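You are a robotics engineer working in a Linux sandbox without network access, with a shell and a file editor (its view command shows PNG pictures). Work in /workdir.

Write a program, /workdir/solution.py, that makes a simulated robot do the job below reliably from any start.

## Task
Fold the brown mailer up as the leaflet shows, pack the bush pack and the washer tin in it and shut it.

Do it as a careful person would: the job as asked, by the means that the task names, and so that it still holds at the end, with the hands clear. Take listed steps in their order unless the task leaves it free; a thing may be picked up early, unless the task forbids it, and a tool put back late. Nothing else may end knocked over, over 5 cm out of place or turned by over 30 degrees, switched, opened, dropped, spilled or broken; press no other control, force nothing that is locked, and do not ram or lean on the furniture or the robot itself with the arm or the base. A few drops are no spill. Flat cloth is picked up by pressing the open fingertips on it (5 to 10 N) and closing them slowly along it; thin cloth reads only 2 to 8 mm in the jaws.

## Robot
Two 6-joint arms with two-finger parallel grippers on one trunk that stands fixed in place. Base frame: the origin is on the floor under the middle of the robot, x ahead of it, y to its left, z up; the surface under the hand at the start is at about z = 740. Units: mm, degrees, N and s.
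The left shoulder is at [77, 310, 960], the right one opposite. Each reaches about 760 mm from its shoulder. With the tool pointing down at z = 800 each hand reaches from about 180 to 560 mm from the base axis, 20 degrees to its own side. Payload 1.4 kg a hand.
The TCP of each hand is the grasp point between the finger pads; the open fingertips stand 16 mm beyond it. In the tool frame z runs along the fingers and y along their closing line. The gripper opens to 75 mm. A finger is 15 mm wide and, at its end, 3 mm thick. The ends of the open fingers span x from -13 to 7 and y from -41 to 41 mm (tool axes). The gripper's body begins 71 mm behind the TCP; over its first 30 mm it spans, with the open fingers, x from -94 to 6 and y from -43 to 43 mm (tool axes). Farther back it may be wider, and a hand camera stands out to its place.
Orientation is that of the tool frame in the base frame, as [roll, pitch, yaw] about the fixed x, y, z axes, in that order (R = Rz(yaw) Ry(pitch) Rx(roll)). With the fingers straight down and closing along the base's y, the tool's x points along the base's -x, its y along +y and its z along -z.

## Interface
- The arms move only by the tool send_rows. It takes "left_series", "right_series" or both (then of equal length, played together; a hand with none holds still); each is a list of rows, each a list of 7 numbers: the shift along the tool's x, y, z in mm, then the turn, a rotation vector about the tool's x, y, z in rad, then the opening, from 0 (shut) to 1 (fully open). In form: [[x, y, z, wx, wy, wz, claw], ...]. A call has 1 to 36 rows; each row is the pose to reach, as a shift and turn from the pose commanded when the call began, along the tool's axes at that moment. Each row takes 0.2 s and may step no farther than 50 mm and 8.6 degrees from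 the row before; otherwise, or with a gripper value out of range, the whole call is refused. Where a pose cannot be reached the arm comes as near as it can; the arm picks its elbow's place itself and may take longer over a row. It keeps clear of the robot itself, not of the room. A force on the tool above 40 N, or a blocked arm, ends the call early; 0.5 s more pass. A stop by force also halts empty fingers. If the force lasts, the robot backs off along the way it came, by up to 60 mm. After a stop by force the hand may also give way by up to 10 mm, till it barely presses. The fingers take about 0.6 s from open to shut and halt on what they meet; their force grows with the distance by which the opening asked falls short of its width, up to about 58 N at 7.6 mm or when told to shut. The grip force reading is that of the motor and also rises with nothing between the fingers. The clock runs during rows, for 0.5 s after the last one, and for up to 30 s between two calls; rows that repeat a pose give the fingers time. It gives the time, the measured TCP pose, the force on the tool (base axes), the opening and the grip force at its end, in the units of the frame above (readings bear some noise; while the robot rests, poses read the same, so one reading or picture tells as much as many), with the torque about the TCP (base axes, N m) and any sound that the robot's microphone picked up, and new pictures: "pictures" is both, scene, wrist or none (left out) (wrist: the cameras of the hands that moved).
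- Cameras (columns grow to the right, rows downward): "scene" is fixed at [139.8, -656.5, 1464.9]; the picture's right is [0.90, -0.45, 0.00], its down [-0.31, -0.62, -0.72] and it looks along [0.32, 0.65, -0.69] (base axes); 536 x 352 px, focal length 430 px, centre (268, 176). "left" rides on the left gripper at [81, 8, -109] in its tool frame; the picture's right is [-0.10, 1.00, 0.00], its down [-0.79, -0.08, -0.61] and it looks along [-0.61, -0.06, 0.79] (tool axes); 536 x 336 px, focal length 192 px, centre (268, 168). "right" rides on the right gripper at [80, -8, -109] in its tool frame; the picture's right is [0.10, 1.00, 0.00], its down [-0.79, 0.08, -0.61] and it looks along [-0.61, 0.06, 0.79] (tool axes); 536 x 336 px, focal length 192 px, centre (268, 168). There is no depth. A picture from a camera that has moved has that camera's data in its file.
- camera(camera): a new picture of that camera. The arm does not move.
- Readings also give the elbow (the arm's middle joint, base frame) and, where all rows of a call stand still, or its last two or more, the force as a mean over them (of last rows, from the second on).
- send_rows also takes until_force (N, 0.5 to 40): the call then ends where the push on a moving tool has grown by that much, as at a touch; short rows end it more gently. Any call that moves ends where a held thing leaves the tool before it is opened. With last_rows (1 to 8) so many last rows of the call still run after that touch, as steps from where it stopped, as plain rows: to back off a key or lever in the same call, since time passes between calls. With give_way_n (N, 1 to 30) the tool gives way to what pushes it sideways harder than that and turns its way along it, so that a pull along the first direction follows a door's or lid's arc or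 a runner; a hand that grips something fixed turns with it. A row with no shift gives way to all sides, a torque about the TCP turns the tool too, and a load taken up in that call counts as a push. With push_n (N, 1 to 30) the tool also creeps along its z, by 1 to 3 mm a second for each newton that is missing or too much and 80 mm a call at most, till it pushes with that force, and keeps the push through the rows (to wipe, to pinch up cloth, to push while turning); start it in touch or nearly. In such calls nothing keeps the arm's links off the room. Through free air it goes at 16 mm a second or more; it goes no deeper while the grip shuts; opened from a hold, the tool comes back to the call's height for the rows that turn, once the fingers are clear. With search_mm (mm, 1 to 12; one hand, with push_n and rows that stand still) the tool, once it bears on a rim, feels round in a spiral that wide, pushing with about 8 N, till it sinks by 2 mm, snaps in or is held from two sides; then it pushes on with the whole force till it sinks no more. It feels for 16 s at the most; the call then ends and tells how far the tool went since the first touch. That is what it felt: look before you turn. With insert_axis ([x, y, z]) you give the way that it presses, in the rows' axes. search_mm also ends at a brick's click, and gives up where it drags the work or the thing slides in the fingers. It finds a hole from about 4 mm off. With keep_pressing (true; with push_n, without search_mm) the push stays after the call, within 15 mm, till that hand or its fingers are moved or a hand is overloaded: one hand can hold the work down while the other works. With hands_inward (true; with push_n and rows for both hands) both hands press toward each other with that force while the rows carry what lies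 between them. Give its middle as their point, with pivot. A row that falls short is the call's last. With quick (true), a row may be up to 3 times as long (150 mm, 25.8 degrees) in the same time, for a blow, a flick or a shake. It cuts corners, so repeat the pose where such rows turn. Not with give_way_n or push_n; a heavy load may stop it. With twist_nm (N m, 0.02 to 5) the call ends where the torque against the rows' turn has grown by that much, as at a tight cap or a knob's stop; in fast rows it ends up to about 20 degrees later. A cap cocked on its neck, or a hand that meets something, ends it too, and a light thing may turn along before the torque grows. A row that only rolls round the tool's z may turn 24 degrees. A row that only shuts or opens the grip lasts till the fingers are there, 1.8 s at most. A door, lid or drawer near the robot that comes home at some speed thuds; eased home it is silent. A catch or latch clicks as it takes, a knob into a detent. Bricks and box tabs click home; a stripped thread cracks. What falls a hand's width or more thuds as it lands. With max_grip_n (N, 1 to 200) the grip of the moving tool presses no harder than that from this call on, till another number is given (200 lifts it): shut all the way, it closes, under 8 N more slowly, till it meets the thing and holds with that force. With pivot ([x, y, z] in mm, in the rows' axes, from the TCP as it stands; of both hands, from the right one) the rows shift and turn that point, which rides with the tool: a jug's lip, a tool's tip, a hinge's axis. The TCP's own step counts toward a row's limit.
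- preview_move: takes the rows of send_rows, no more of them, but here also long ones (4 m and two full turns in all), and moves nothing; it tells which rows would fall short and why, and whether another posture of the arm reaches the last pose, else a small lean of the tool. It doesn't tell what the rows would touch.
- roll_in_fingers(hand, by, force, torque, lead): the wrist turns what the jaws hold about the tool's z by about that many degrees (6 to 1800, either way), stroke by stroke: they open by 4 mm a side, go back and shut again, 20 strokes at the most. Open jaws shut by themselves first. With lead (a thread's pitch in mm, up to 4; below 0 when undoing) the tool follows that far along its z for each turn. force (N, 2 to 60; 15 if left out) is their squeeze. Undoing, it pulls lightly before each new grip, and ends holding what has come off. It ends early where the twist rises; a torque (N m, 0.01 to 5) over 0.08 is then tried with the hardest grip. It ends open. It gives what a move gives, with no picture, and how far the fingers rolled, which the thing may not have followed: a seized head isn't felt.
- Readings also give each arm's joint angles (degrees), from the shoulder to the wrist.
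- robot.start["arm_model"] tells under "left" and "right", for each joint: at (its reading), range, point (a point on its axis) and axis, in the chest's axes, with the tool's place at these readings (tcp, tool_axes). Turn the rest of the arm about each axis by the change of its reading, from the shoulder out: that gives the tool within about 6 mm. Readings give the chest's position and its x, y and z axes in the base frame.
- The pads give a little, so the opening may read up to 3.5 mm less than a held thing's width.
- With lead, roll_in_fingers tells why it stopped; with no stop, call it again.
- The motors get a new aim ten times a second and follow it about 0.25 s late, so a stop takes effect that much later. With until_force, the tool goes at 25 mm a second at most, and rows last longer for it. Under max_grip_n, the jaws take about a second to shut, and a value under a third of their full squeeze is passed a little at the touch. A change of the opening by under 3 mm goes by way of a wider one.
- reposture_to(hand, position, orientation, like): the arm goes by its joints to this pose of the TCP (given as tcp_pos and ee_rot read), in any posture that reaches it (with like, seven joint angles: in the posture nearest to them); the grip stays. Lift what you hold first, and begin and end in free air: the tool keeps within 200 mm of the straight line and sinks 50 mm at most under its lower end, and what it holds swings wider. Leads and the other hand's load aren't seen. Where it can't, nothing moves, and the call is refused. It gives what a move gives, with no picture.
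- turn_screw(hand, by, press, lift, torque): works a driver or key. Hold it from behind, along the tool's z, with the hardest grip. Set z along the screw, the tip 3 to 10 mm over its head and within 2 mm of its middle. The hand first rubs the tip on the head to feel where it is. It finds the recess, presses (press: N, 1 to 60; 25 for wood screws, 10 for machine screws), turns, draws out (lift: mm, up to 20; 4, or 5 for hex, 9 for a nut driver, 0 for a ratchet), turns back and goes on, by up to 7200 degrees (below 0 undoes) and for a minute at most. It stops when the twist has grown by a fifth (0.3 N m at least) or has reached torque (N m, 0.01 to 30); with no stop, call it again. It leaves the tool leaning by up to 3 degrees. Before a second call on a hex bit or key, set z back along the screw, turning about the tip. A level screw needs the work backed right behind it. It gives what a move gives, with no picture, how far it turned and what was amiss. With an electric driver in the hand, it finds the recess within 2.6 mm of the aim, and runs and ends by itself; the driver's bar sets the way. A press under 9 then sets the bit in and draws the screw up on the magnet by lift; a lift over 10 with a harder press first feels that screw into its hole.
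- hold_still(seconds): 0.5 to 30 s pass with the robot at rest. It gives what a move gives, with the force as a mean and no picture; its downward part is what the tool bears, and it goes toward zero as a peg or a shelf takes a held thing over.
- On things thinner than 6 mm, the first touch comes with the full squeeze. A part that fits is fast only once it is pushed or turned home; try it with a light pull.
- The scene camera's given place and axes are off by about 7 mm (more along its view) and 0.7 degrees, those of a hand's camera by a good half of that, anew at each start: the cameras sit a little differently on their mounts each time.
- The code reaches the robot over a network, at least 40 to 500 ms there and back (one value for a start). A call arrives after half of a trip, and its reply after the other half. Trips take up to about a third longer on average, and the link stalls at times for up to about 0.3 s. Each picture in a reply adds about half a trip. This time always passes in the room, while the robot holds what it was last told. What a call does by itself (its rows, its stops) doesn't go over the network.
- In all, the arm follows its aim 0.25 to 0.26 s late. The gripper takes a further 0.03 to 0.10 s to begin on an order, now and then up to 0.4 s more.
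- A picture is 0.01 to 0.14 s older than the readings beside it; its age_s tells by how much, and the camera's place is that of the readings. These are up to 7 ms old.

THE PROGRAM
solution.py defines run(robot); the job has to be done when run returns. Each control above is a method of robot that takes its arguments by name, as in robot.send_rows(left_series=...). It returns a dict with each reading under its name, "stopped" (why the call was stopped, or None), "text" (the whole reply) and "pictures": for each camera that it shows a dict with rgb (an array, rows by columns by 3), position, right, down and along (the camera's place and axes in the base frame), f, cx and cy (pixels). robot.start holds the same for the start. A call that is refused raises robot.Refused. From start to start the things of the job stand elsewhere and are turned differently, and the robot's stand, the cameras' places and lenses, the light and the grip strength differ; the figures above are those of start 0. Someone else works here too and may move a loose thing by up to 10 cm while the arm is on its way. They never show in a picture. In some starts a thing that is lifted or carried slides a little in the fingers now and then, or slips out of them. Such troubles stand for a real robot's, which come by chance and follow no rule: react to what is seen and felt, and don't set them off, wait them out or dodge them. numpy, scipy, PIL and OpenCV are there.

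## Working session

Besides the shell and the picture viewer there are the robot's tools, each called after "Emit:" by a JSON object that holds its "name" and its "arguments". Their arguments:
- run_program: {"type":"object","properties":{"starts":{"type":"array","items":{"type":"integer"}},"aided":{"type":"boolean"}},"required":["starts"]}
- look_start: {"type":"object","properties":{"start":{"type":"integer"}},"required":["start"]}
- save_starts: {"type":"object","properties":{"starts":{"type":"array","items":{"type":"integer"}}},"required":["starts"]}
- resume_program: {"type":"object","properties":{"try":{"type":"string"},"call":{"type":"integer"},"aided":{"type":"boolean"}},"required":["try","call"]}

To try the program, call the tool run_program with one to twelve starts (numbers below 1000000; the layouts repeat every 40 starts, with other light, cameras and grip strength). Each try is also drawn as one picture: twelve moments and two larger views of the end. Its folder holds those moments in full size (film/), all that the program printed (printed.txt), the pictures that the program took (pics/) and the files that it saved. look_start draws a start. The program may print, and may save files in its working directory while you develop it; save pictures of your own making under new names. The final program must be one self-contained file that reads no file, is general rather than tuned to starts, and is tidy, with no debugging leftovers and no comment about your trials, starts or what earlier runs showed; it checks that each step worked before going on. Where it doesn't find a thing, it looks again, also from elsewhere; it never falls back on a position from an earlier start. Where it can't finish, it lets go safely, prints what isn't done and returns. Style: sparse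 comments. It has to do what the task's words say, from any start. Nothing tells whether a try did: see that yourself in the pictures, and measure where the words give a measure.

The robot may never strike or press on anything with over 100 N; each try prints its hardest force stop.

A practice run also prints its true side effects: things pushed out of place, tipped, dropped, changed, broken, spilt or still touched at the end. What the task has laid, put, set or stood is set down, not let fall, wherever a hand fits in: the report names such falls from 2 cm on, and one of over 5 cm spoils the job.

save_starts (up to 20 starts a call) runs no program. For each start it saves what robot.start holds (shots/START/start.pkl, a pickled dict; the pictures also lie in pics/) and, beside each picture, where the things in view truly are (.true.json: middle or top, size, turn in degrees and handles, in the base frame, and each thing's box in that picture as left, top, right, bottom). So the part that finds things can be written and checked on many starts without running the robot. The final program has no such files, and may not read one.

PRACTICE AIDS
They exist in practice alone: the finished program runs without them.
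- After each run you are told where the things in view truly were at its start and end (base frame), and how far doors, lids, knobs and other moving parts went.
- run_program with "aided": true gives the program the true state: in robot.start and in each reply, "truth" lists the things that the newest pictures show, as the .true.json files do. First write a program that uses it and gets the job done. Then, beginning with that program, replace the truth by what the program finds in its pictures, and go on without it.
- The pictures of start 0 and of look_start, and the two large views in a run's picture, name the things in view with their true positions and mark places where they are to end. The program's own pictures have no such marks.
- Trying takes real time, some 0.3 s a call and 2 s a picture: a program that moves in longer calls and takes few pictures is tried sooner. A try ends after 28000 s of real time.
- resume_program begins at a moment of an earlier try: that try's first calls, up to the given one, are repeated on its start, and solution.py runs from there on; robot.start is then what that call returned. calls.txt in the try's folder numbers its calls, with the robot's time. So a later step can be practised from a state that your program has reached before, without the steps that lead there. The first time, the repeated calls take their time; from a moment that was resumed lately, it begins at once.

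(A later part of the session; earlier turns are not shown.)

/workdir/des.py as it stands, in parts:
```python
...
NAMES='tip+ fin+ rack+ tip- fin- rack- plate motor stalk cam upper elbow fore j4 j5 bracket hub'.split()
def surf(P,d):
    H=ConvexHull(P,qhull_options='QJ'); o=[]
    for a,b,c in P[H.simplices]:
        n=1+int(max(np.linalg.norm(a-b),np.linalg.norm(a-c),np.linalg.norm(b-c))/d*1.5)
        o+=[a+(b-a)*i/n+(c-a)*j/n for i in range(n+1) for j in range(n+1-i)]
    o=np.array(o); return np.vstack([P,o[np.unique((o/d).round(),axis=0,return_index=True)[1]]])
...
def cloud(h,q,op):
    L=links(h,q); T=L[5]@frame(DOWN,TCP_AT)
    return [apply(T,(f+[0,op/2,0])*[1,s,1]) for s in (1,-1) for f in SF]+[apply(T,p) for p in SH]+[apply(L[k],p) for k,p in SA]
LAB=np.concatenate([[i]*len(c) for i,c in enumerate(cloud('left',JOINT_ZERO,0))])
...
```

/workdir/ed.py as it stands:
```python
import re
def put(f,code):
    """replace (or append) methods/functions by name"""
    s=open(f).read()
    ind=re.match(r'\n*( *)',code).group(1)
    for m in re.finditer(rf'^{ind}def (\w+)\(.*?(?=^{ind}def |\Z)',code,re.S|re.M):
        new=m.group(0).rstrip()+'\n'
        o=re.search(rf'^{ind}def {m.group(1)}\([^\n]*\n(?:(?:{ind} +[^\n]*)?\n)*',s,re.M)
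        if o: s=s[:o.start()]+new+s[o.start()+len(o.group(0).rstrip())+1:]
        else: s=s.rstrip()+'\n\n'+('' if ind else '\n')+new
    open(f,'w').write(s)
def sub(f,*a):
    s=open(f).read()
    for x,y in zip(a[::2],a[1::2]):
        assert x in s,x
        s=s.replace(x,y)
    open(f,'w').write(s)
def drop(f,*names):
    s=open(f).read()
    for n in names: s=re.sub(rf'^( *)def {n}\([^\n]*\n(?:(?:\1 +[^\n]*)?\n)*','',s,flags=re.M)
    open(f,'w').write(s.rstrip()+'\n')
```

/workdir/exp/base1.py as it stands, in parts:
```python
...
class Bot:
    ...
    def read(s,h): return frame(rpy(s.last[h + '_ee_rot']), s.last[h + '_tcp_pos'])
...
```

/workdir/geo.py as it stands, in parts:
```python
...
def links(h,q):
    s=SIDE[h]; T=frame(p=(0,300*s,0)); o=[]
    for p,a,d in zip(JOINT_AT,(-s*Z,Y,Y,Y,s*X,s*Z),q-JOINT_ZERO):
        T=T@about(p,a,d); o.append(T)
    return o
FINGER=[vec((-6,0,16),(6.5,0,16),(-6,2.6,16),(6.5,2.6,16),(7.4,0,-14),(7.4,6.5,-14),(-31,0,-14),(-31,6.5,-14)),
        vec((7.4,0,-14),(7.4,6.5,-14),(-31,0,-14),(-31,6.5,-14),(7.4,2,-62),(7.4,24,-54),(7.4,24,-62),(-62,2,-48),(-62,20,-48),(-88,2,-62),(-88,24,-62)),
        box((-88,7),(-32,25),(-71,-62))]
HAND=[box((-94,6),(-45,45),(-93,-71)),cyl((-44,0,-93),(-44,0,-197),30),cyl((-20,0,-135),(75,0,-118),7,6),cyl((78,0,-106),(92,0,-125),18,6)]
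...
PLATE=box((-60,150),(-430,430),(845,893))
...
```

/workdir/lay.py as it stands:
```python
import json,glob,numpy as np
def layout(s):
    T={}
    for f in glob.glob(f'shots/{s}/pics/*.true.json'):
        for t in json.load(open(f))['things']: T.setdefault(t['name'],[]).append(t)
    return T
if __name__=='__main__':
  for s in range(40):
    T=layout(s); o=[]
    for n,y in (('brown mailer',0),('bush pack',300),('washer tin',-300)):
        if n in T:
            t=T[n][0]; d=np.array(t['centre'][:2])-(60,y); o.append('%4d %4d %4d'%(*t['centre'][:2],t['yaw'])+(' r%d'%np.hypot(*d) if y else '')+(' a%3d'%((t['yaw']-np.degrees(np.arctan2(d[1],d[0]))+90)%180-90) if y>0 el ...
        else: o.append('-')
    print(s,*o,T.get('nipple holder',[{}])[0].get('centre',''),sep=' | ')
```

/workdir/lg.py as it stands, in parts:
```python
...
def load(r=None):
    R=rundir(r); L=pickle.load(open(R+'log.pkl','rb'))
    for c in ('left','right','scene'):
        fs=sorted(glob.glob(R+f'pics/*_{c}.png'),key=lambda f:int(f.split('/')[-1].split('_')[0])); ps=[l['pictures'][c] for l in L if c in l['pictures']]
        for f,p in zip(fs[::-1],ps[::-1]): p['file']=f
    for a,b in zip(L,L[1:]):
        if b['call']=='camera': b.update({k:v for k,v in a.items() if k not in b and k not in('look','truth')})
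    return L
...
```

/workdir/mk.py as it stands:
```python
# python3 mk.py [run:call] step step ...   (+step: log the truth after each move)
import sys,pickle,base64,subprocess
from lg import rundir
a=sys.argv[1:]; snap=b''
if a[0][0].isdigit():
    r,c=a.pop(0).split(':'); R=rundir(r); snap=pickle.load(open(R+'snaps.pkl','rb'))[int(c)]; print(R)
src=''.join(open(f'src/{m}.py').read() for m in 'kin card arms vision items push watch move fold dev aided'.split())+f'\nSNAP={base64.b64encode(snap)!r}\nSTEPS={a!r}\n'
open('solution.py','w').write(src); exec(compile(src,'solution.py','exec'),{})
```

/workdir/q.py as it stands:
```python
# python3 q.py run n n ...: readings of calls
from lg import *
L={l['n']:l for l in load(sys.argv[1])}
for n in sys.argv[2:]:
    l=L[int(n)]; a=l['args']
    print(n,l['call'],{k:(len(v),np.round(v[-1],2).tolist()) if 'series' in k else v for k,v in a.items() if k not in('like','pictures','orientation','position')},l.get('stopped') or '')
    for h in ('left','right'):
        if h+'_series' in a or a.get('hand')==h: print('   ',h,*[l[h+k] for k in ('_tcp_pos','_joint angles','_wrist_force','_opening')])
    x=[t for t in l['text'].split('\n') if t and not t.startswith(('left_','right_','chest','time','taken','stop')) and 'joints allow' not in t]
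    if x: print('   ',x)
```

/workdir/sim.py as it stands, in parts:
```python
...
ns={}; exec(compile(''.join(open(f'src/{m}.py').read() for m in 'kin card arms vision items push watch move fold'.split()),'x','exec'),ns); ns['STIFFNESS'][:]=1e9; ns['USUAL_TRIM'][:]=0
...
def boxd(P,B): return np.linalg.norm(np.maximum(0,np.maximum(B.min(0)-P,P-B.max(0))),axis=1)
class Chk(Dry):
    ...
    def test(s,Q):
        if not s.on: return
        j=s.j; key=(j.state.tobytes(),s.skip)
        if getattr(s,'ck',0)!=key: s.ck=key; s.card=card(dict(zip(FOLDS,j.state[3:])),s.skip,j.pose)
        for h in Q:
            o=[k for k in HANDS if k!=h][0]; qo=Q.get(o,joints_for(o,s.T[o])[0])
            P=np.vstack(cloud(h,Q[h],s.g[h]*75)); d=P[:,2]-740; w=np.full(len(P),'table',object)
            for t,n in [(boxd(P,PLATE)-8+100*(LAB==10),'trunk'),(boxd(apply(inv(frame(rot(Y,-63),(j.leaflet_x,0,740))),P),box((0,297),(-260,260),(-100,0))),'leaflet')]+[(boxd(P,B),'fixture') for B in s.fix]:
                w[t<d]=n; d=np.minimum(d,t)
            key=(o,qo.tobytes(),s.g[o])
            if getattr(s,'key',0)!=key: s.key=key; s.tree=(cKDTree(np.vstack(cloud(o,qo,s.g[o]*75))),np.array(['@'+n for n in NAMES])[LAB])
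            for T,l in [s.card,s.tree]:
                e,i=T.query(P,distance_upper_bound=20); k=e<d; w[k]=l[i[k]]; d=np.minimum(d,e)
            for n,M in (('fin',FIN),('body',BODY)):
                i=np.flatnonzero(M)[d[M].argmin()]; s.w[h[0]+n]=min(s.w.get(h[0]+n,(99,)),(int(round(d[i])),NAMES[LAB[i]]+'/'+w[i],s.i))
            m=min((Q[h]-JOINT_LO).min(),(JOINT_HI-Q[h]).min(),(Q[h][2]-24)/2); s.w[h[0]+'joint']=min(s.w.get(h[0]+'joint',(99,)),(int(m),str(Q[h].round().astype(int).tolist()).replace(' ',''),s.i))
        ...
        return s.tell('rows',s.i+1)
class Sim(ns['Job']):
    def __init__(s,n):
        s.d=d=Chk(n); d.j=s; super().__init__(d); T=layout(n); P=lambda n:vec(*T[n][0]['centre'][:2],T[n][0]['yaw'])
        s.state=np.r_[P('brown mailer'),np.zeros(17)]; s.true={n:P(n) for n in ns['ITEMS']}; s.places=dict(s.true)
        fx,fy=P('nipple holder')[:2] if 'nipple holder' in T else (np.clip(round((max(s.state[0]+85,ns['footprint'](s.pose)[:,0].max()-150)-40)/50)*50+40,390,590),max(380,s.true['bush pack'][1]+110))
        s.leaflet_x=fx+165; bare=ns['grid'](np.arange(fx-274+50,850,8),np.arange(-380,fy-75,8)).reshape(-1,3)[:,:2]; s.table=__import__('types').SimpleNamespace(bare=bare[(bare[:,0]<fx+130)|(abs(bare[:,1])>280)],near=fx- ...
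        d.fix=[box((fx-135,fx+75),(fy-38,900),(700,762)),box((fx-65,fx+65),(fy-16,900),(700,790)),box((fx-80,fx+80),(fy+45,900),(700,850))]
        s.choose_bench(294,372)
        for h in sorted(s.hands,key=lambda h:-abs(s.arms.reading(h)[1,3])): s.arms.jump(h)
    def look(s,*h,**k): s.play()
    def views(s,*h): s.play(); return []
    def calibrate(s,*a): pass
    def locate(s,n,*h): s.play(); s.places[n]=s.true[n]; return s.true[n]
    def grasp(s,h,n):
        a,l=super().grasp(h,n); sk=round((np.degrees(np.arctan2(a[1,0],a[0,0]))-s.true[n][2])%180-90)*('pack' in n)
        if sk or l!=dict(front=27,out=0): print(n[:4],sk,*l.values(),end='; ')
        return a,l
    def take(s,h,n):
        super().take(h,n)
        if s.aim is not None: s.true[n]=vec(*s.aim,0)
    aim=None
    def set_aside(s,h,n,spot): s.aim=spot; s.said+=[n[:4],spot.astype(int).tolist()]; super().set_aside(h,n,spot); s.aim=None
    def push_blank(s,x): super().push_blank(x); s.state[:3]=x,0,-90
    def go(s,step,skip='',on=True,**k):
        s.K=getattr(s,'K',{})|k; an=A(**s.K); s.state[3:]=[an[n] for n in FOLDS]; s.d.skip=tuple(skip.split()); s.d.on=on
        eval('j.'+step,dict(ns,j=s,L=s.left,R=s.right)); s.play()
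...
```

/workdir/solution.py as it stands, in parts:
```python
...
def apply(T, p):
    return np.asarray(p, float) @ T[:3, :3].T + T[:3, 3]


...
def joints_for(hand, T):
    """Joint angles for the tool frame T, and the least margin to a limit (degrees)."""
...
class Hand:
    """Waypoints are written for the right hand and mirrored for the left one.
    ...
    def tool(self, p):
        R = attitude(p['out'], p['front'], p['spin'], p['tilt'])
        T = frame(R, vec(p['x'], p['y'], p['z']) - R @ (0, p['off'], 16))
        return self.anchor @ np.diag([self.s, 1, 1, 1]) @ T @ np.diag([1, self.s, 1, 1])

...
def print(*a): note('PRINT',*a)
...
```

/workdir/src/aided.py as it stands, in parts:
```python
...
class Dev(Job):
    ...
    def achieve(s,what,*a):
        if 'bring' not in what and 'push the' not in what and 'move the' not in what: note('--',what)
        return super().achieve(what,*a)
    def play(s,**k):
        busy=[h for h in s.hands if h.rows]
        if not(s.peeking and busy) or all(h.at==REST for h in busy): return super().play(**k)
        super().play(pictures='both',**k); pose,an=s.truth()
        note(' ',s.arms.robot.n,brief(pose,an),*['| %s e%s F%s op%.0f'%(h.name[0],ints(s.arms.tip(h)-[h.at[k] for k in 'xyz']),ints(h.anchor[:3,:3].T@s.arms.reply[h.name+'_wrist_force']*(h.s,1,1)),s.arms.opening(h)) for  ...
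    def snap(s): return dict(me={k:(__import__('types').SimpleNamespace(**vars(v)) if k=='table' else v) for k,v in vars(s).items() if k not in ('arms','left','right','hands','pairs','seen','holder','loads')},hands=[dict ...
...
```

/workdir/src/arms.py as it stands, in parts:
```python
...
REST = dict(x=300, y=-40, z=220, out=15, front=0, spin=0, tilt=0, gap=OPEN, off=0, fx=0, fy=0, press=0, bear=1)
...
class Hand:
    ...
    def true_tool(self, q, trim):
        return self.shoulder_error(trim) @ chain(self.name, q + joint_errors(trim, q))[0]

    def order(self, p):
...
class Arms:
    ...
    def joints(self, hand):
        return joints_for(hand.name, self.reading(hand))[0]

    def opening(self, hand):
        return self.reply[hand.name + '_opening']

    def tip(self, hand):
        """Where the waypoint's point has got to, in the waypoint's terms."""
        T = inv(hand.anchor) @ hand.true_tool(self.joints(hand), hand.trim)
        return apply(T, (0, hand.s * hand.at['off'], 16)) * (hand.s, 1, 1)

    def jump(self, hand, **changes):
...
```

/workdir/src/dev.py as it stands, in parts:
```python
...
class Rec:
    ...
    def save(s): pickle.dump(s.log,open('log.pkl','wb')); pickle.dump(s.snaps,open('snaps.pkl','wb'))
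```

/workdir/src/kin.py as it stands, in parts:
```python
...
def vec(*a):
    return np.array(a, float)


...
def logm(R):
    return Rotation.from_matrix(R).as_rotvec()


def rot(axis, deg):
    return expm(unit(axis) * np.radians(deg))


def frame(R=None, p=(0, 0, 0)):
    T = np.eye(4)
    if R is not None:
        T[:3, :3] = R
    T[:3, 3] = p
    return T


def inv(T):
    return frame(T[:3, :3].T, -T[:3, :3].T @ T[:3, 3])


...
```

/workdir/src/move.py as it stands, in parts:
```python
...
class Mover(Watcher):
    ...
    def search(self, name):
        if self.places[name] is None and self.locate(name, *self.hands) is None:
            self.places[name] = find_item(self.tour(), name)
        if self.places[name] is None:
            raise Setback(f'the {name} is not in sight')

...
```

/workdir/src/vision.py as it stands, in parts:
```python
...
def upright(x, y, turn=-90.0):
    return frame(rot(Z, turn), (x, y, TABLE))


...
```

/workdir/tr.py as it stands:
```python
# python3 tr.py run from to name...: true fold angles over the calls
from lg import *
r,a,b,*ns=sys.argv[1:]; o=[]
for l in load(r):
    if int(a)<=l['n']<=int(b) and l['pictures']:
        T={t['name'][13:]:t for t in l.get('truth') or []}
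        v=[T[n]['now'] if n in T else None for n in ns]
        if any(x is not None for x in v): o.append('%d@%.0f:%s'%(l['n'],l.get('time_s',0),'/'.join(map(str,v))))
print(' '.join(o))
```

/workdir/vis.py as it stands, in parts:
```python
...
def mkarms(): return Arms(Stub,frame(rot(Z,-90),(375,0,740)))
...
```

```bash
cd /workdir; python3 - <<'E'
from des import *
for h,q,op in (('left',(36.2,12.9,146.2,12.5,62.1,-60.2),75),('left',(36.2,12,145.6,14.6,62,-61.3),75),('right',(67.5,24.9,130.6,-6,91.4,-22),0),('left',(42,19,164.3,-45.4,63.9,-42.9),15)):
    C=cloud(h,vec(*q),op); d=[np.linalg.norm(np.maximum(0,np.maximum(PLATE.min(0)-P,P-PLATE.max(0))),axis=1) for P in C]
    print(h,[(NAMES[i],round(d[i].min()),C[i][d[i].argmin()].round().tolist()) for i in np.argsort([x.min() for x in d])[:3]])
E
cat > /tmp/p.py <<'E'

def run(robot):
    a=Arms(robot,frame(rot(Z,-90),(372,0,740))); h=a.right; a.jump(h)
    def rows(Ts): return [np.r_[D[:3,3],logm(D[:3,:3]),0].tolist() for D in (inv(h.sent)@T for T in Ts)]
    Ts=[h.order(dict(REST,x=-30,y=-132-d,z=5,out=25,front=12,spin=90)) for d in (0,10,20,30,10,40,0)]
    r=robot.preview_move(right_series=rows(Ts)); print({k:v for k,v in r.items() if v and k!='pictures' and not k.startswith(('left_','right_','chest'))})
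E
cat src/kin.py src/card.py src/arms.py /tmp/p.py > solution.py
```

```text
left [('rack-', 14, [164.0, 87.0, 873.0]), ('fin-', 15, [165.0, 87.0, 873.0]), ('plate', 32, [182.0, 83.0, 882.0])]
left [('rack-', 14, [164.0, 88.0, 877.0]), ('fin-', 15, [165.0, 88.0, 877.0]), ('plate', 32, [182.0, 84.0, 886.0])]
right [('plate', 4, [154.0, 81.0, 888.0]), ('motor', 16, [166.0, 25.0, 887.0]), ('rack-', 22, [172.0, 85.0, 869.0])]
left [('plate', 19, [169.0, 77.0, 884.0]), ('motor', 31, [180.0, 165.0, 901.0]), ('rack-', 36, [186.0, 65.0, 867.0])]
```

Emit:
{"name": "resume_program", "arguments": {"try": "062_start66", "call": 2}}

```text
start 66: the program ran to its end; ended at 4 s after 2 calls; force stops 0; side effects: none; picture: runs/063_start66/film.png
truly, at the start (base frame, mm): brown mailer middle [451.0, 27.0, 741.0], turned -126.0 degrees; bush pack middle [636.0, 383.0, 750.0], turned -70.0 degrees; brown mailer inside top [454.0, 25.0, 743.0], turned -126.0 degrees; washer tin middle [502.0, -244.0, 749.0], turned 80.0 degrees; brown mailer right wall top middle [360.0, -101.0, 741.0], turned to 0.0 degrees (shut 90.0, open 0.0); brown mailer right inner wall middle [339.0, -129.0, 741.0], turned to 0.0 degrees (shut 90.0, open 0.0); brown mailer right outer wall middle [381.0, -71.0, 741.0], turned to -0.0 degrees (shut 90.0, open 0.0); brown mailer right front ear middle [318.0, -12.0, 741.0], turned to -0.0 degrees (shut 90.0, open 0.0); sealing sleeve middle [423.0, 560.0, 749.0], turned -90.0 degrees; sealing sleeve middle [419.0, 620.0, 749.0], turned -90.0 degrees; brown mailer right back ear middle [457.0, -111.0, 741.0], turned to 0.0 degrees (shut 90.0, open 0.0); sealing sleeve middle [423.0, 680.0, 749.0], turned -90.0 degrees; blanking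 slide middle [491.0, 665.0, 799.0], turned -90.0 degrees; test nipple middle [492.0, 580.0, 766.0], turned -90.0 degrees; brown mailer front wall middle [381.0, 77.0, 741.0], turned to 0.0 degrees (shut 90.0, open 0.0); brown mailer back wall middle [521.0, -23.0, 741.0], turned to -0.0 degrees (shut 90.0, open 0.0)
truly, at the end (base frame, mm): brown mailer middle [451.0, 27.0, 741.0], turned -126.0 degrees; bush pack middle [636.0, 383.0, 750.0], turned -70.0 degrees; brown mailer inside top [454.0, 25.0, 743.0], turned -126.0 degrees; washer tin middle [502.0, -244.0, 749.0], turned 80.0 degrees; brown mailer right inner wall middle [339.0, -129.0, 741.0], turned to 0.0 degrees (shut 90.0, open 0.0); brown mailer left front ear middle [445.0, 165.0, 741.0], turned to -0.0 degrees (shut 90.0, open 0.0); brown mailer right wall top middle [360.0, -101.0, 741.0], turned to 0.0 degrees (shut 90.0, open 0.0); brown mailer right back ear middle [457.0, -111.0, 741.0], turned to 0.0 degrees (shut 90.0, open 0.0); brown mailer front wall middle [381.0, 77.0, 741.0], turned to 0.0 degrees (shut 90.0, open 0.0); brown mailer right outer wall middle [381.0, -71.0, 741.0], turned to -0.0 degrees (shut 90.0, open 0.0); brown mailer right lid wing middle [532.0, -155.0, 741.0], turned to 0.0 degrees (shut 90.0, open 0.0); brown mailer left wall top middle [542.0, 155.0, 741.0], turned to 0.0 degrees (shut 90.0, open 0.0); sealing sleeve middle [423.0, 560.0, 749.0], turned -90.0 degrees; brown mailer left inner wall middle [562.0, 184.0, 741.0], turned to 0.0 degrees (shut 90.0, open 0.0); brown mailer left outer wall middle [521.0, 126.0, 741.0], turned to -0.0 degrees (shut 90.0, open 0.0); brown mailer right front ear middle [318.0, -12.0, 741.0], turned to -0.0 degrees (shut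 90.0, open 0.0)
truly, parts that move: brown mailer right wall top turns from 90 (shut) to 0 (open) degrees: 0 at the start, 0 to 0 on the way, 0 at the end; brown mailer right inner wall turns from 90 (shut) to 0 (open) degrees: 0 at the start, 0 to 0 on the way, 0 at the end; brown mailer right outer wall turns from 90 (shut) to 0 (open) degrees: -0 at the start, -0 to -0 on the way, -0 at the end; brown mailer right front ear turns from 90 (shut) to 0 (open) degrees: -0 at the start, -0 to -0 on the way, -0 at the end; brown mailer right back ear turns from 90 (shut) to 0 (open) degrees: 0 at the start, 0 to 0 on the way, 0 at the end; brown mailer front wall turns from 90 (shut) to 0 (open) degrees: 0 at the start, 0 to 0 on the way, 0 at the end; brown mailer back wall turns from 90 (shut) to 0 (open) degrees: -0 at the start, -0 to -0 on the way, -0 at the end; brown mailer left front ear turns from 90 (shut) to 0 (open) degrees: -0 at the start, -0 to -0 on the way, -0 at the end
{'text': "right hand would fall short: row 1, 2, 3, 4, 5, 6, 7 (row 1: the arm would meet the robot's body; short by 30.0 mm and 7.0 degrees; no clear posture reaches the last pose from here; it does with the tool turned by [-10.0, 11.0, 3.0] degrees about the base axes)", 'right hand would fall short': "row 1, 2, 3, 4, 5, 6, 7 (row 1: the arm would meet the robot's body; short by 30.0 mm and 7.0 degrees; no clear posture reaches the last pose from here; it does with the tool turned by [-10.0, 11.0, 3.0] degrees about the base axes)"}
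```

```bash
cd /workdir; python3 - <<'E'
from des import *
import pickle,base64
rng=np.random.default_rng(0)
V=np.vstack([(f+[0,20,0])*[1,s,1] for s in (1,-1) for f in FINGER]+HAND)
def dist(T): P=apply(T,V); return np.linalg.norm(np.maximum(0,np.maximum(PLATE.min(0)-P,P-PLATE.max(0))),axis=1).min()
h=Hand('right',frame(rot(Z,-90),(300,0,740))); lo=vec(-60,-110,0,-15,-25,-40); hi=vec(220,30,90,65,45,130); calls=[]
def ok(p,mode):
    T=h.tool(dict(REST,**dict(zip('x y z out front spin'.split(),p)))); q,m=joints_for('right',T); d=dist(T)
    return (p>=lo).all() and (p<=hi).all() and m>2 and ((0<d<32) if mode else (q[2]>148 and d>15)),T
for c in range(260):
    mode=c%3>0
    while not ok(p:=rng.uniform(lo,hi),mode)[0]: pass
    Ts=[]
    while len(Ts)<30:
        n=p+rng.normal(0,1,6)*(15,10,10,5,5,9); g,T=ok(n,mode)
        if g: p=n; Ts.append(T)
    calls.append((np.array(Ts,'f4'),c%2))
open('solution.py','w').write(''.join(open(f'src/{m}.py').read() for m in 'kin card arms'.split())+f'''
import pickle,base64
C=pickle.loads(base64.b64decode({base64.b64encode(pickle.dumps(calls))!r}))
def run(robot):
    a=Arms(robot,frame(rot(Z,-90),(372,0,740))); h=a.right; a.jump(a.left,x=450); a.jump(h,x=100,y=0,z=130,out=25,front=15,spin=45); o=[]
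    for Ts,g in C:
        Ts=[frame(p=(70,0,0))@Ts[0]]+list(Ts.astype(float))
        try: o.append((Ts,g,robot.preview_move(right_series=[np.r_[D[:3,3],logm(D[:3,:3]),g].tolist() for D in (inv(h.sent)@T for T in Ts)])['text']))
        except robot.Refused: pass
    pickle.dump(o,open('prev.pkl','wb')); print(len(o))
''')
E
```

```text
(no output)
```

Emit:
{"name": "resume_program", "arguments": {"try": "062_start66", "call": 2}}

```text
start 66: the program ran to its end; ended at 80 s after 262 calls; force stops 0; side effects: none; picture: runs/064_start66/film.png
truly, at the start (base frame, mm): brown mailer middle [451.0, 27.0, 741.0], turned -126.0 degrees; bush pack middle [636.0, 383.0, 750.0], turned -70.0 degrees; brown mailer inside top [454.0, 25.0, 743.0], turned -126.0 degrees; washer tin middle [502.0, -244.0, 749.0], turned 80.0 degrees; brown mailer right wall top middle [360.0, -101.0, 741.0], turned to 0.0 degrees (shut 90.0, open 0.0); brown mailer right inner wall middle [339.0, -129.0, 741.0], turned to 0.0 degrees (shut 90.0, open 0.0); brown mailer right outer wall middle [381.0, -71.0, 741.0], turned to -0.0 degrees (shut 90.0, open 0.0); brown mailer right front ear middle [318.0, -12.0, 741.0], turned to -0.0 degrees (shut 90.0, open 0.0); sealing sleeve middle [423.0, 560.0, 749.0], turned -90.0 degrees; sealing sleeve middle [419.0, 620.0, 749.0], turned -90.0 degrees; brown mailer right back ear middle [457.0, -111.0, 741.0], turned to 0.0 degrees (shut 90.0, open 0.0); sealing sleeve middle [423.0, 680.0, 749.0], turned -90.0 degrees; blanking slide middle [491.0, 665.0, 799.0], turned -90.0 degrees; test nipple middle [492.0, 580.0, 766.0], turned -90.0 degrees; brown mailer front wall middle [381.0, 77.0, 741.0], turned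 to 0.0 degrees (shut 90.0, open 0.0); brown mailer back wall middle [521.0, -23.0, 741.0], turned to -0.0 degrees (shut 90.0, open 0.0)
truly, at the end (base frame, mm): brown mailer middle [451.0, 27.0, 741.0], turned -126.0 degrees; bush pack middle [636.0, 383.0, 750.0], turned -70.0 degrees; brown mailer inside top [454.0, 25.0, 743.0], turned -126.0 degrees; washer tin middle [502.0, -244.0, 749.0], turned 80.0 degrees; brown mailer right wall top middle [360.0, -101.0, 741.0], turned to 0.0 degrees (shut 90.0, open 0.0); brown mailer right inner wall middle [339.0, -129.0, 741.0], turned to 0.0 degrees (shut 90.0, open 0.0); brown mailer right outer wall middle [381.0, -71.0, 741.0], turned to -0.0 degrees (shut 90.0, open 0.0); brown mailer right back ear middle [457.0, -111.0, 741.0], turned to 0.0 degrees (shut 90.0, open 0.0); brown mailer right front ear middle [318.0, -12.0, 741.0], turned to -0.0 degrees (shut 90.0, open 0.0); brown mailer right lid wing middle [532.0, -155.0, 741.0], turned to 0.0 degrees (shut 90.0, open 0.0); brown mailer back wall middle [521.0, -23.0, 741.0], turned to -0.0 degrees (shut 90.0, open 0.0); brown mailer front wall middle [381.0, 77.0, 741.0], turned to 0.0 degrees (shut 90.0, open 0.0); sealing sleeve middle [423.0, 560.0, 749.0], turned -90.0 degrees; brown mailer lid middle [590.0, -72.0, 741.0], turned to -0.0 degrees (shut 90.0, open 0.0); sealing sleeve middle [419.0, 620.0, 749.0], turned -90.0 degrees; test nipple middle [492.0, 580.0, 766.0], turned -90.0 degrees
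truly, parts that move: brown mailer right wall top turns from 90 (shut) to 0 (open) degrees: 0 at the start, 0 to 0 on the way, 0 at the end; brown mailer right inner wall turns from 90 (shut) to 0 (open) degrees: 0 at the start, 0 to 0 on the way, 0 at the end; brown mailer right outer wall turns from 90 (shut) to 0 (open) degrees: -0 at the start, -0 to -0 on the way, -0 at the end; brown mailer right front ear turns from 90 (shut) to 0 (open) degrees: -0 at the start, -0 to -0 on the way, -0 at the end; brown mailer right back ear turns from 90 (shut) to 0 (open) degrees: 0 at the start, 0 to 0 on the way, 0 at the end; brown mailer front wall turns from 90 (shut) to 0 (open) degrees: 0 at the start, 0 to 0 on the way, 0 at the end; brown mailer back wall turns from 90 (shut) to 0 (open) degrees: -0 at the start, -0 to -0 on the way, -0 at the end; brown mailer left front ear turns from 90 (shut) to 0 (open) degrees: -0 at the start, -0 to -0 on the way, -0 at the end
260
```

```bash
cd /workdir; python3 - <<'E'
import pickle
o=pickle.load(open('runs/064_start66/prev.pkl','rb'))
for x in o[:7]: print(x[1],x[2][:150])
E
```

```text
0 every row is in reach
1 right hand would fall short: row 28, 29, 30, 31 (row 28: the arm would meet the robot's body; short by 25.0 mm and 2.0 degrees; no clear posture reach
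0 right hand would fall short: row 2, 3, 4, 5, 6, 7, 8, 9, 10, 11, 12, 13, 14, 15, 16 (row 2: the arm would meet the robot's body; short by 12.0 mm and 
1 right hand would fall short: row 2, 3, 4, 5, 6, 7, 8, 9, 10, 11, 12, 13, 14, 15, 16, 17 (row 2: the arm would meet the robot's body; short by 27.0 mm 
0 right hand would fall short: row 3, 4, 8, 9, 11, 12, 13, 15, 16, 17, 18, 19, 20, 21, 22, 23, 24, 25, 26, 27, 28, 29, 30, 31 (row 3: the arm would meet
1 right hand would fall short: row 3, 4, 5, 6, 7, 8, 9, 10, 11, 14, 15, 16, 17, 19, 20, 21, 22, 23, 24, 25, 26, 27, 28, 29, 30, 31 (row 3: the arm would
0 right hand would fall short: row 7, 8, 9, 10, 11, 12, 13, 14, 15, 16, 17, 18, 19, 20, 21, 22, 23, 24, 25, 26, 27, 28, 29, 30, 31 (row 7: the arm would
```

```bash
cd /workdir; cat > pv.py <<'E'
from des import *
import pickle,re
D=[]
for Ts,g,t in pickle.load(open('runs/064_start66/prev.pkl','rb')):
    m=re.search(r'short: row ([\d, ]+)',t); bad=set(map(int,m.group(1).split(','))) if m else set()
    D+=[(T,g,i+1 in bad,i in bad) for i,T in enumerate(Ts) if i]
TT=np.array([d[0] for d in D]); G=np.array([d[1] for d in D]); B=np.array([d[2] for d in D]); PB=np.array([d[3] for d in D]); Q=np.array([joints_for('right',T)[0] for T in TT])
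def pd(P): return np.linalg.norm(np.maximum(0,np.maximum(PLATE.min(0)-P,P-PLATE.max(0))),axis=-1)
if __name__=='__main__':
    d=np.array([[pd(P).min() for P in cloud('right',q,75*g)] for q,g in zip(Q,G)]); d[:,10]=999; np.save('/tmp/d.npy',d)
    print(len(B),B.mean())
    for g in (0,1):
      for i in np.unique(d.argmin(1)):
        k=(d.argmin(1)==i)&(G==g)
        if k.sum()>60: print(g,NAMES[i],k.sum(),*['%d:%.0f'%(a,100*B[k&(abs(d.min(1)-a)<2)].mean()) for a in range(2,60,4) if (k&(abs(d.min(1)-a)<2)).sum()>4])
    k=d.min(1)>36
    print('J3',*['%d:%.0f'%(a,100*B[k&(abs(Q[:,2]-a)<1.5)].mean()) for a in range(149,174,3)])
E
python3 pv.py
```

```text
7800 0.40884615384615386
0 plate 924 2:100 6:96 10:98 14:89 18:74 22:61 26:48 30:35 34:24 38:8 42:4 46:0 50:0 54:0 58:0
0 motor 335 2:62 6:62 10:50 14:36 18:29 22:40 26:36 30:25 34:38 38:7 42:15 46:0 50:0 54:0 58:0
0 stalk 180 2:100 6:100 10:100 14:100 18:100 22:100 26:100 30:100
0 cam 2139 2:50 6:42 10:39 14:34 18:31 22:28 26:25 30:19 34:33 38:28 42:23 46:3 50:6 54:6 58:0
0 j4 298 2:68 6:75 10:67 14:61 18:78 22:53 26:39 30:44 34:29 38:25 42:0 46:0 54:5 58:0
1 fin+ 260 2:47 6:38 10:63 14:58 18:42 22:14 26:33 30:0
1 rack+ 1015 2:91 6:89 10:68 14:55 18:34 22:21 26:15 30:5 34:8 38:0 42:2 46:3 50:0 54:0 58:0
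1 plate 101 2:100 6:100 10:100 14:92 18:50 22:55 30:20
1 motor 297 2:62 6:45 10:50 14:35 18:23 22:47 26:25 30:15 34:0 46:0
1 stalk 139 2:100 6:100 10:100 14:100 18:100 26:100
1 cam 1818 2:55 6:41 10:37 14:32 18:30 22:23 26:21 30:14 34:21 38:14 42:3 46:11 50:0 54:10 58:0
1 j4 232 2:83 6:82 10:39 14:65 18:23 22:21 26:37 30:36 34:29 38:8 42:0 46:0 50:0 54:0 58:0
J3 149:4 152:4 155:1 158:4 161:4 164:5 167:5 170:11 173:0
```

```bash
cd /workdir; cat > pv2.py <<'E'
from pv import *
from scipy.optimize import least_squares
from scipy.special import expit
L3=np.array([links('right',q)[3] for q in Q]); k=slice(None)
def dist(x):
    s=x[:-10].reshape(-1,4); s=np.vstack([s,s*(1,-1,1,1)]); w=x[-10:-2].reshape(-1,4)
    P=np.concatenate([np.einsum('nij,kj->nki',T[:,:3,:3],a[:,:3])+T[:,None,:3,3] for T,a in ((TT,s),(L3,w))],1)
    return np.hypot(np.maximum(P[...,0]-150,0),np.maximum(0,np.maximum(x[-2]-P[...,2],P[...,2]-x[-1])))-np.r_[s[:,3],w[:,3]]
x0=np.r_[-80,35,-80,30, -10,35,-80,30, -44,0,-130,45, -44,0,-180,45, 80,0,-115,10, -44,30,-50,25, 410,0,1210,40, 350,0,1280,40, 845,893.]
x=x0
for s in (6,3,2):
    x=least_squares(lambda x:np.r_[expit(-dist(x).min(1)/s)-B,(x-x0)/60],x,max_nfev=40).x
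d=dist(x); print(((d.min(1)<0)!=B).mean()); print(x[:-2].reshape(-1,4),x[-2:],np.bincount(d.argmin(1)[abs(d.min(1))<5])); d=d.min(1)
print(*['%d:%.0f'%(a,100*B[abs(d-a)<1.5].mean()) for a in range(-12,25,3)])
E
time python3 pv2.py
```

```text
0.08602564102564103
[[ -77.    37.3  -54.3   45.8]
 [ -14.1   34.9  -46.2   48. ]
 [ -39.4   -0.   -62.4   75.3]
 [ -25.5   -0.2 -152.    53.2]
 [  86.4   -0.  -120.9   30.3]
 [ -13.3   24.2  -12.7   45.6]
 [ 410.    -0.  1210.    40. ]
 [ 328.9    5.7 1284.9   62.5]] [800.5 843.7] [251 277   0   0 146  80   0  31  14  19 505   7   0   1]
-12:100 -9:96 -6:87 -3:69 0:50 3:22 6:20 9:15 12:9 15:6 18:4 21:3 24:3
real	0m50.495s
user	0m53.768s
sys	0m4.236s
```

```bash
cd /workdir; cat > pv3.py <<'E'
from pv import *
from scipy.optimize import least_squares
from scipy.special import expit
k=np.arange(0,len(B),2)
for mode in ('open','true'):
    C=[cloud('right',q,75*(g if mode=='true' else 1)) for q,g in zip(Q[k],G[k])]
    grp=[(1,2,4,5),(6,),(7,),(8,),(9,),(13,14,15,16)]
    PP=[]
    for g in grp:
        P=np.array([np.vstack([c[i] for i in g]) for c in C],'f4')[...,[0,2]]
        o=np.argsort(np.hypot(P[...,0]-140,np.maximum(0,abs(P[...,1]-830)-30)),1)[:,:40]; PP.append(np.take_along_axis(P,o[...,None],1))
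    def dist(x):
        o=[]
        for P,m in zip(PP,x[3:]):
            a,b=P[...,0]-x[0],np.maximum(x[1]-P[...,1],P[...,1]-x[2]); o.append((np.hypot(np.maximum(a,0),np.maximum(b,0))+np.minimum(0,np.maximum(a,b))).min(1)-m)
        return np.array(o).T
    for x0 in (np.r_[160,800,860,[12.]*6],np.r_[150,700,880,[20.]*6]):
        x=x0
        for s in (6,3,2): x=least_squares(lambda x:np.r_[expit(-dist(x).min(1)/s)-B[k],(x-x0)/60],x,max_nfev=20).x
        d=dist(x); e=(d.min(1)<0)!=B[k]; print(mode,'%.3f'%e.mean(),x,np.bincount(d.argmin(1)[e]),'err after good row %.3f'%e[~PB[k]].mean())
E
time python3 pv3.py
```

```text
open 0.095 [160.4 793.2 859.6   4.5  -6.2  -0.2   9.5   0.9  18.2] [137   0   0   6 223   4] err after good row 0.054
open 0.097 [158.5 700.  858.3   6.4   4.    0.4  10.8   2.2  17.4] [141   0   0   0 239] err after good row 0.057
true 0.134 [176.5 772.8 883.8 -13.1  -3.  -17.   -8.4 -16.4  -5.4] [ 81 182   0   4 249   5] err after good row 0.083
true 0.134 [112.2 700.  849.6  53.   65.1  20.   20.   47.5  20. ] [ 55 204   0   0 262] err after good row 0.090
real	0m31.458s
user	0m47.802s
sys	0m0.429s
```

```bash
cd /workdir; cat t3.py; python3 - <<'E'
from ed import *
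sub('sim.py',"(boxd(P,PLATE)-8+100*(LAB==10),'trunk'),","")
sub('sim.py',"class Sim(ns['Job']):","""CV=np.vstack([surf((f+[0,37.5,0])*[1,s,1],12) for s in (1,-1) for f in FINGER]+[surf(p,12) for p in HAND[1:]]); TR={}
_order=ns['Hand'].order
def order(s,p):
    ns['STIFFNESS'][:]=(250,250,200,14,14,12); T=_order(s,p); ns['STIFFNESS'][:]=1e9
    d=boxd(apply(T,CV),box((-60,165),(-430,430),(790,862))).min(); f=sys._getframe()
    while f.f_code.co_name in 'order to dwell carry reaches approach bear_down jump hold park rest'.split():
        if f.f_code.co_name=='reaches': d=99
        f=f.f_back
    k=f.f_code.co_name+s.name[0]
    if d<TR.get(k,(24,))[0]: TR[k]=(int(d),*[int(p[a]) for a in 'x y z front press'.split()])
    return _order(s,p)
ns['Hand'].order=order
__import__('atexit').register(lambda:print('trunk',TR))
class Sim(ns['Job']):""")
E
python3 t3.py 1 -12 | tail -1; python3 t3.py 26 -12 | tail -1
```

```text
from sim import *
j=Sim(int(sys.argv[1])); j.said=[]; j.d.on=False; j.lay_out(12); e=float(sys.argv[2]); j.state[0]+=e; print(j.state[:3],j.bench[0,3]); j.inspect=lambda *f:vec(*map(j.angle,f))
j.go('study()')
j.go('pinch_lift(R,95,43.7,48,16)','base rO rbe B')
j.go('raise_back(R,L)','base B Lid Tk rW',B=12)
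def cb(*a,go=None):
    j.choose_bench(*a)
    if go: j.go('push_back_wall(R)','B',B=go)
    j.state[0]=j.bench[0,3]+np.clip(e,-j.slack,j.slack)
cb(186,382)
j.go('pinch_lift(R,74,-46.5,42,10,5)','base F rO',B=50)
j.go('crease_back(R,L)','B Lid Tk rW lI',F=14)
j.go('crease_front(R,L)','F lI',B=86)
j.go('fold_ears(R,L)','F rbe rfe',F=88)
j.go('square_back(L,R,100)','F B Lid Tk',be=90,fe=96,B=72)
j.go('roll_side(R,L)','F rO rT rI rfe rbe',B=87)
j.go('stow(R,"washer tin")','',O=90,T=80,I=100,be=90,fe=90)
j.go('stow(L,"bush pack")')
j.go('fold_wing(R,L)','rW Lid')
j.go('fold_tuck(R,L,76)','F Tk',W=92)
cb(195,358); j.go('shut(R,L)','Lid Tk rW lW',Tk=48)
j.go('lid_is_down()','',Tk=88,Lid=92,B=90)
j.go('press_lid(R)','Lid')
trunk {'takel': (17, 0, 0, 22, 27, 0), 'set_asidel': (18, 0, 0, 38, 27, 0), 'pinch_liftr': (18, 95, 45, 2, 39, 25), 'raise_backl': (0, 65, -15, 44, 4, 0), 'releasel': (0, 65, -15, 2, 4, 14), 'crease_frontr': (0, -30, -132, 66, 6, 0), 'roll_sider': (16, 84, -5, 68, 25, 20), 'stowr': (12, 0, 0, 38, 27, 0)}
trunk {'crease_frontr': (0, -30, -132, 40, 10, 0)}
```

```bash
cd /workdir; grep -n -A9 'lift the front' runs/062_start42/out.txt | cut -c1-130; python3 q.py 62s42 201 202 203 204 | cut -c1-200;  grep -A22 'lock the right' runs/062_start87/out.txt | cut -c1-150; tail -12 runs/062_start87/out.txt | cut -c1-150
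```

```text
23:-- lift the front wall
24-201 look 0.97 (367.3 -6.4 0.1 y-89.8 t0) B51 | err [-10,0,2]
25-  ! 204 stopped in row 1 (right hand): the force on the tool passed its limit at 40 N (the readings are from after the stop); t
26:PRINT While trying to lift the front wall: stopped in row 1 (right hand): the force on the tool passed its limit at 40 N (the r
27-210 look 0.98 (383.1 -9.2 0.1 y-88.9 t0)  | err [-10,0,2] B=47
28-214 look 0.93 (383.1 -9.3 0.1 y-88.9 t0) B47 | err [-10,0,2]
29-225 look 0.94 (390.0 -4.7 0.2 y-86.1 t0)  | err [-10,0,2] F=14
30--- stand the back wall up
31-229 look 0.92 (390.1 -4.6 0.1 y-86.1 t0) F15 | err [-10,0,2]
32-240 look 0.77 (389.5 -4.8 0.2 y-86.2 t0) lbe-21 | err [-10,0,2] B=92 rbe=-8 lbe=-8
33--- stand the front wall up
34-244 look 0.93 (389.6 -4.7 0.1 y-86.2 t0) B91 | err [-10,1,2] rbe=-8 lbe=-8
35-256 look 0.86 (395.8 -4.5 0.3 y-84.8 t0) rfe-8 lfe-8 | err [-10,0,2] F=96 rbe=-8 lbe=-8
201 camera {'camera': 'left'} 
202 send_rows {'right_series': (7, [5.94, 7.52, 52.06, -0.03, -0.0, 0.0, 1.0])} 
    right [279.9, -87.6, 756.3] [47.5, 30.9, 0.0, 120.7, 25.3, 86.4, -41.2] [-0.9, -0.9, 11.7] 75.0
203 send_rows {'right_series': (2, [4.38, 13.34, 9.76, -0.06, -0.0, 0.01, 1.0])} 
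    right [275.9, -91.7, 751.9] [47.5, 31.5, 0.0, 121.2, 25.2, 86.3, -41.2] [-0.3, 1.8, 28.1] 74.8
204 send_rows {'right_series': (5, [-0.0, 0.0, 0.0, -0.0, -0.0, -0.0, 0.0]), 'max_grip_n': 10} stopped in row 1 (right hand): the force on the tool passed its limit at 40 N (the readings are from afte
    right [281.6, -88.2, 755.9] [47.5, 31.1, 0.0, 120.4, 25.4, 87.0, -41.4] [-1.5, -1.0, 11.1] 70.2
-- lock the right side wall
309 look 0.91 (369.0 1.8 0.2 y-86.3 t0)  | err [0,4,1] F=81 B=88 rfe=90 rbe=95
313 look 0.88 (369.0 1.8 0.1 y-86.4 t0) B87 | err [1,5,0] rfe=90 rbe=95
331 look 0.89 (370.7 3.5 0.0 y-86.4 t0) rfe90 rO90 rT73 rI106 | err [-1,3,0] rbe=95 rT=58
-- lock the left side wall
335 look 0.93 (370.8 3.5 0.1 y-86.4 t0) F90 | err [-2,2,0] rT=80 rI=100
  ! 341 heard: click, click
349 look 0.96 (371.2 2.3 0.1 y-86.8 t0) lfe90 lbe90 lO90 lT80 lI100 | err [-1,4,0] rT=80 rI=100 lbe=95 lT=57 lI=106
== pack() @ 350 t 710
-- pack the washer tin
353 look 0.95 (371.2 2.3 0.1 y-86.8 t0)  | err [-1,4,0] rT=80 rI=100
357 washer tin [672,-244,0] [665,-247,749,-48,0]
360 washer tin [672,-244,0] [665,-247,749,-48,0]
PRINT While trying to pack the washer tin: the washer tin is not in the jaws
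367 look 0.91 (371.2 2.3 0.1 y-86.9 t0)  | err [-2,3,1] rT=80 rI=100
375 look 0.94 (371.2 2.3 0.1 y-86.8 t0)  | err [-1,4,0] rT=80 rI=100
375 washer tin [690,-224,0] [686,-227,749,-21,0]
379 washer tin [694,-222,0] [686,-227,749,-21,0]
382 washer tin [694,-222,0] [686,-227,749,-21,0]
387 washer tin [496,-292,0] [490,-294,749,-21,0]
392 washer tin [494,-290,0] [490,-294,749,-21,0]
395 washer tin [496,-290,0] [490,-294,749,-21,0]
399 look 0.95 (371.2 2.3 0.1 y-86.9 t0)  | err [-1,3,1] rT=80 rI=100
471 look 0.94 (364.4 2.6 -0.1 y-86.6 t0) lW94 | err [0,4,1] F=96 rT=80 rI=100
-- fold the tuck flap
475 look 0.89 (364.4 2.8 -0.0 y-86.6 t0)  | err [0,4,0] F=99 rT=80 rI=100
485 look 0.91 (366.1 3.1 -0.1 y-86.1 t0)  | err [0,4,1] F=101 Tk=49 rT=80 rI=100
== shut_lid() @ 486 t 976
-- tuck the lid in
489 look 0.95 (366.1 3.1 -0.1 y-86.1 t0)  | err [0,4,1] F=101 Tk=49 rT=80 rI=100
493 look 0.92 (366.0 3.2 -0.0 y-86.2 t0) B83 Tk48 | err [1,5,1] F=99 rT=80 rI=100
512 look 0.95 (356.0 -2.3 -0.1 y-88.7 t0)  | err [-1,4,0] F=101 Lid=92 Tk=82 rT=80 rI=100
-- press the lid home
516 look 0.85 (356.0 -2.3 -0.1 y-88.7 t0)  | err [0,2,1] F=98 Lid=97 Tk=82 rT=80 rI=100
== end @ 520 t 1035
```

```bash
cd /workdir; cat > tip.py <<'E'
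# python3 tip.py run a b: fingertip middle in the estimated mailer frame after each move
from vis import *
import sys
L=load(sys.argv[1]); a=mkarms(); lk=None
for l in L:
    if 'look' in l: lk=l['look']
    if lk and int(sys.argv[2])<=l['n']<=int(sys.argv[3]) and l['call']=='send_rows':
        a.reply=l; P=upright(*lk['after'][:3]); o=[]
        for h in a.hands:
            if h.name+'_series' in l['args'] or len(sys.argv)>4:
                T=inv(P)@h.true_tool(a.joints(h),lk['cal'][h.name][0]); S=vec(h.s,1,1); z=T[:3,2]*S
                o.append('%s %s out%.0f F%s op%.1f'%(h.name[0],(apply(T,(0,0,16))*S).round().astype(int).tolist(),np.degrees(np.arctan2(-z[0],-z[2])),(P[:3,:3].T@l[h.name+'_wrist_force']*S).round().astype(int).tolist(),a.opening(h)))
        print(l['n'],' | '.join(o).replace(', ',','),*re.findall('heard: (.*)',l['text']),(l['stopped'] or '')[:60])
E
python3 tip.py 62s87 314 343; python3 tip.py 62s42 353 360;  python3 tip.py 62s104 379 386; grep -c click runs/062*/out.txt; python3 tr.py 62s87 331 349 'right wall top' 'right inner wall' 'back wall' 'front wall'| head -4
```

```text
314 l [31,-54,42] out48 F[-1,0,1] op2.5 
315 l [39,-53,51] out58 F[0,0,4] op2.5 | r [251,-11,89] out49 F[0,-1,3] op0.0 
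316 r [193,-12,30] out57 F[-1,-1,2] op0.0 
317 l [31,-54,43] out48 F[1,-2,0] op2.5 | r [73,-9,32] out1 F[0,-1,5] op27.1 
318 r [81,-8,33] out0 F[0,-1,3] op8.4 
319 r [82,-9,33] out-11 F[6,-4,3] op13.1 
320 r [84,-13,31] out2 F[-4,0,0] op8.5 
321 r [81,-13,31] out-10 F[7,-3,2] op12.6 
322 r [86,-11,32] out5 F[-6,1,5] op8.5 
323 r [81,-13,32] out-10 F[8,-3,6] op12.2 
324 r [84,-33,95] out10 F[-3,2,-2] op40.1 
325 r [299,-40,220] out15 F[-1,-5,-2] op75.0 
327 l [300,-39,220] out15 F[-1,-3,-1] op74.9 
332 r [71,-60,130] out48 F[0,1,-1] op45.1 
336 r [31,-54,42] out48 F[1,1,0] op2.5 
337 l [251,-11,89] out50 F[-1,0,3] op0.0 | r [39,-53,50] out57 F[0,-2,4] op2.5 
338 l [193,-11,30] out58 F[-1,-1,-1] op0.0 
339 l [75,-8,33] out0 F[-1,1,2] op29.0 | r [31,-53,42] out48 F[1,2,-2] op2.5 
340 l [83,-7,34] out-0 F[2,-4,4] op8.4 
341 l [84,-9,34] out-11 F[7,0,3] op13.4 click, click 
342 l [83,-34,95] out10 F[-2,3,-1] op39.5 
343 l [300,-40,219] out15 F[0,-4,-2] op74.6 
353 l [32,-53,43] out48 F[0,-1,0] op2.6 
354 l [38,-53,51] out58 F[0,0,3] op2.6 | r [251,-13,90] out50 F[0,-1,2] op0.0 
355 r [194,-13,30] out57 F[-1,0,1] op0.0 
356 l [30,-53,43] out48 F[2,-1,0] op2.6 | r [75,-9,34] out0 F[-2,0,5] op27.2 
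357 r [83,-9,35] out-0 F[-3,2,2] op8.4 
358 r [83,-10,35] out-11 F[7,-1,2] op13.2 click, click 
359 r [82,-33,95] out10 F[-2,3,-1] op39.8 
360 r [299,-40,221] out15 F[-2,-3,-2] op74.8 
379 l [32,-54,43] out48 F[1,-3,1] op2.4 
380 l [38,-53,51] out58 F[1,-1,7] op2.4 | r [251,-12,91] out49 F[-1,0,2] op0.0 
381 r [193,-12,30] out57 F[-1,-2,3] op0.0 
382 l [31,-54,43] out48 F[2,0,0] op2.4 | r [74,-9,33] out0 F[-1,-2,4] op29.4 
383 r [83,-10,34] out-0 F[-3,0,6] op8.7 
384 r [83,-10,33] out-11 F[6,-3,4] op13.5 click, click 
385 r [82,-34,95] out10 F[-2,2,-1] op40.2 
386 r [300,-41,220] out15 F[-2,-4,-2] op75.0 
runs/062_start104/out.txt:2
runs/062_start42/out.txt:2
runs/062_start46/out.txt:0
runs/062_start66/out.txt:0
runs/062_start81/out.txt:0
runs/062_start87/out.txt:1
331@665:72.9/106.2/None/None 334@672:72.9/106.2/85.9/89.9 335@672:72.9/106.2/85.9/89.9 348@708:73.0/106.1/None/None 349@708:73.0/106.1/None/None
```

```bash
cd /workdir; python3 - <<'E'
from ed import *
sub('mk.py',"snap=pickle.load(open(R+'snaps.pkl','rb'))[int(c)]; print(R)","""S=pickle.load(open(R+'snaps.pkl','rb')); c=int(c); print(R)
    d=pickle.loads(S[max(n for n in S if n<=c)])
    if c not in S: d['me']['state']=[l['look']['after'] for l in pickle.load(open(R+'log.pkl','rb')) if 'look' in l and l['n']<=c][-1]
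    snap=pickle.dumps(dict(d,n=c))""")
sub('src/aided.py',"        return super().achieve(what,*a)\n","""        return super().achieve(what,*a)
    def inspect(s,*f):
        r=s.arms.robot; o=super().inspect(*f); r.snaps[r.n]=pickle.dumps(dict(s.snap(),n=r.n)); return o
""")
E
python3 mk.py 62s87:331 'approach(R,x=79,y=-5,z=120,out=10,spin=90,gap=0)' '+linger(R.to(z=76).to(step=3,z=68).to(press=6) and .5)' '+linger(R.to(press=14) and .5)' '+linger(R.to(press=24) and .5)' '+linger(R.to(press=0).to(z=110) and .5)'
```

```text
runs/062_start87/
```

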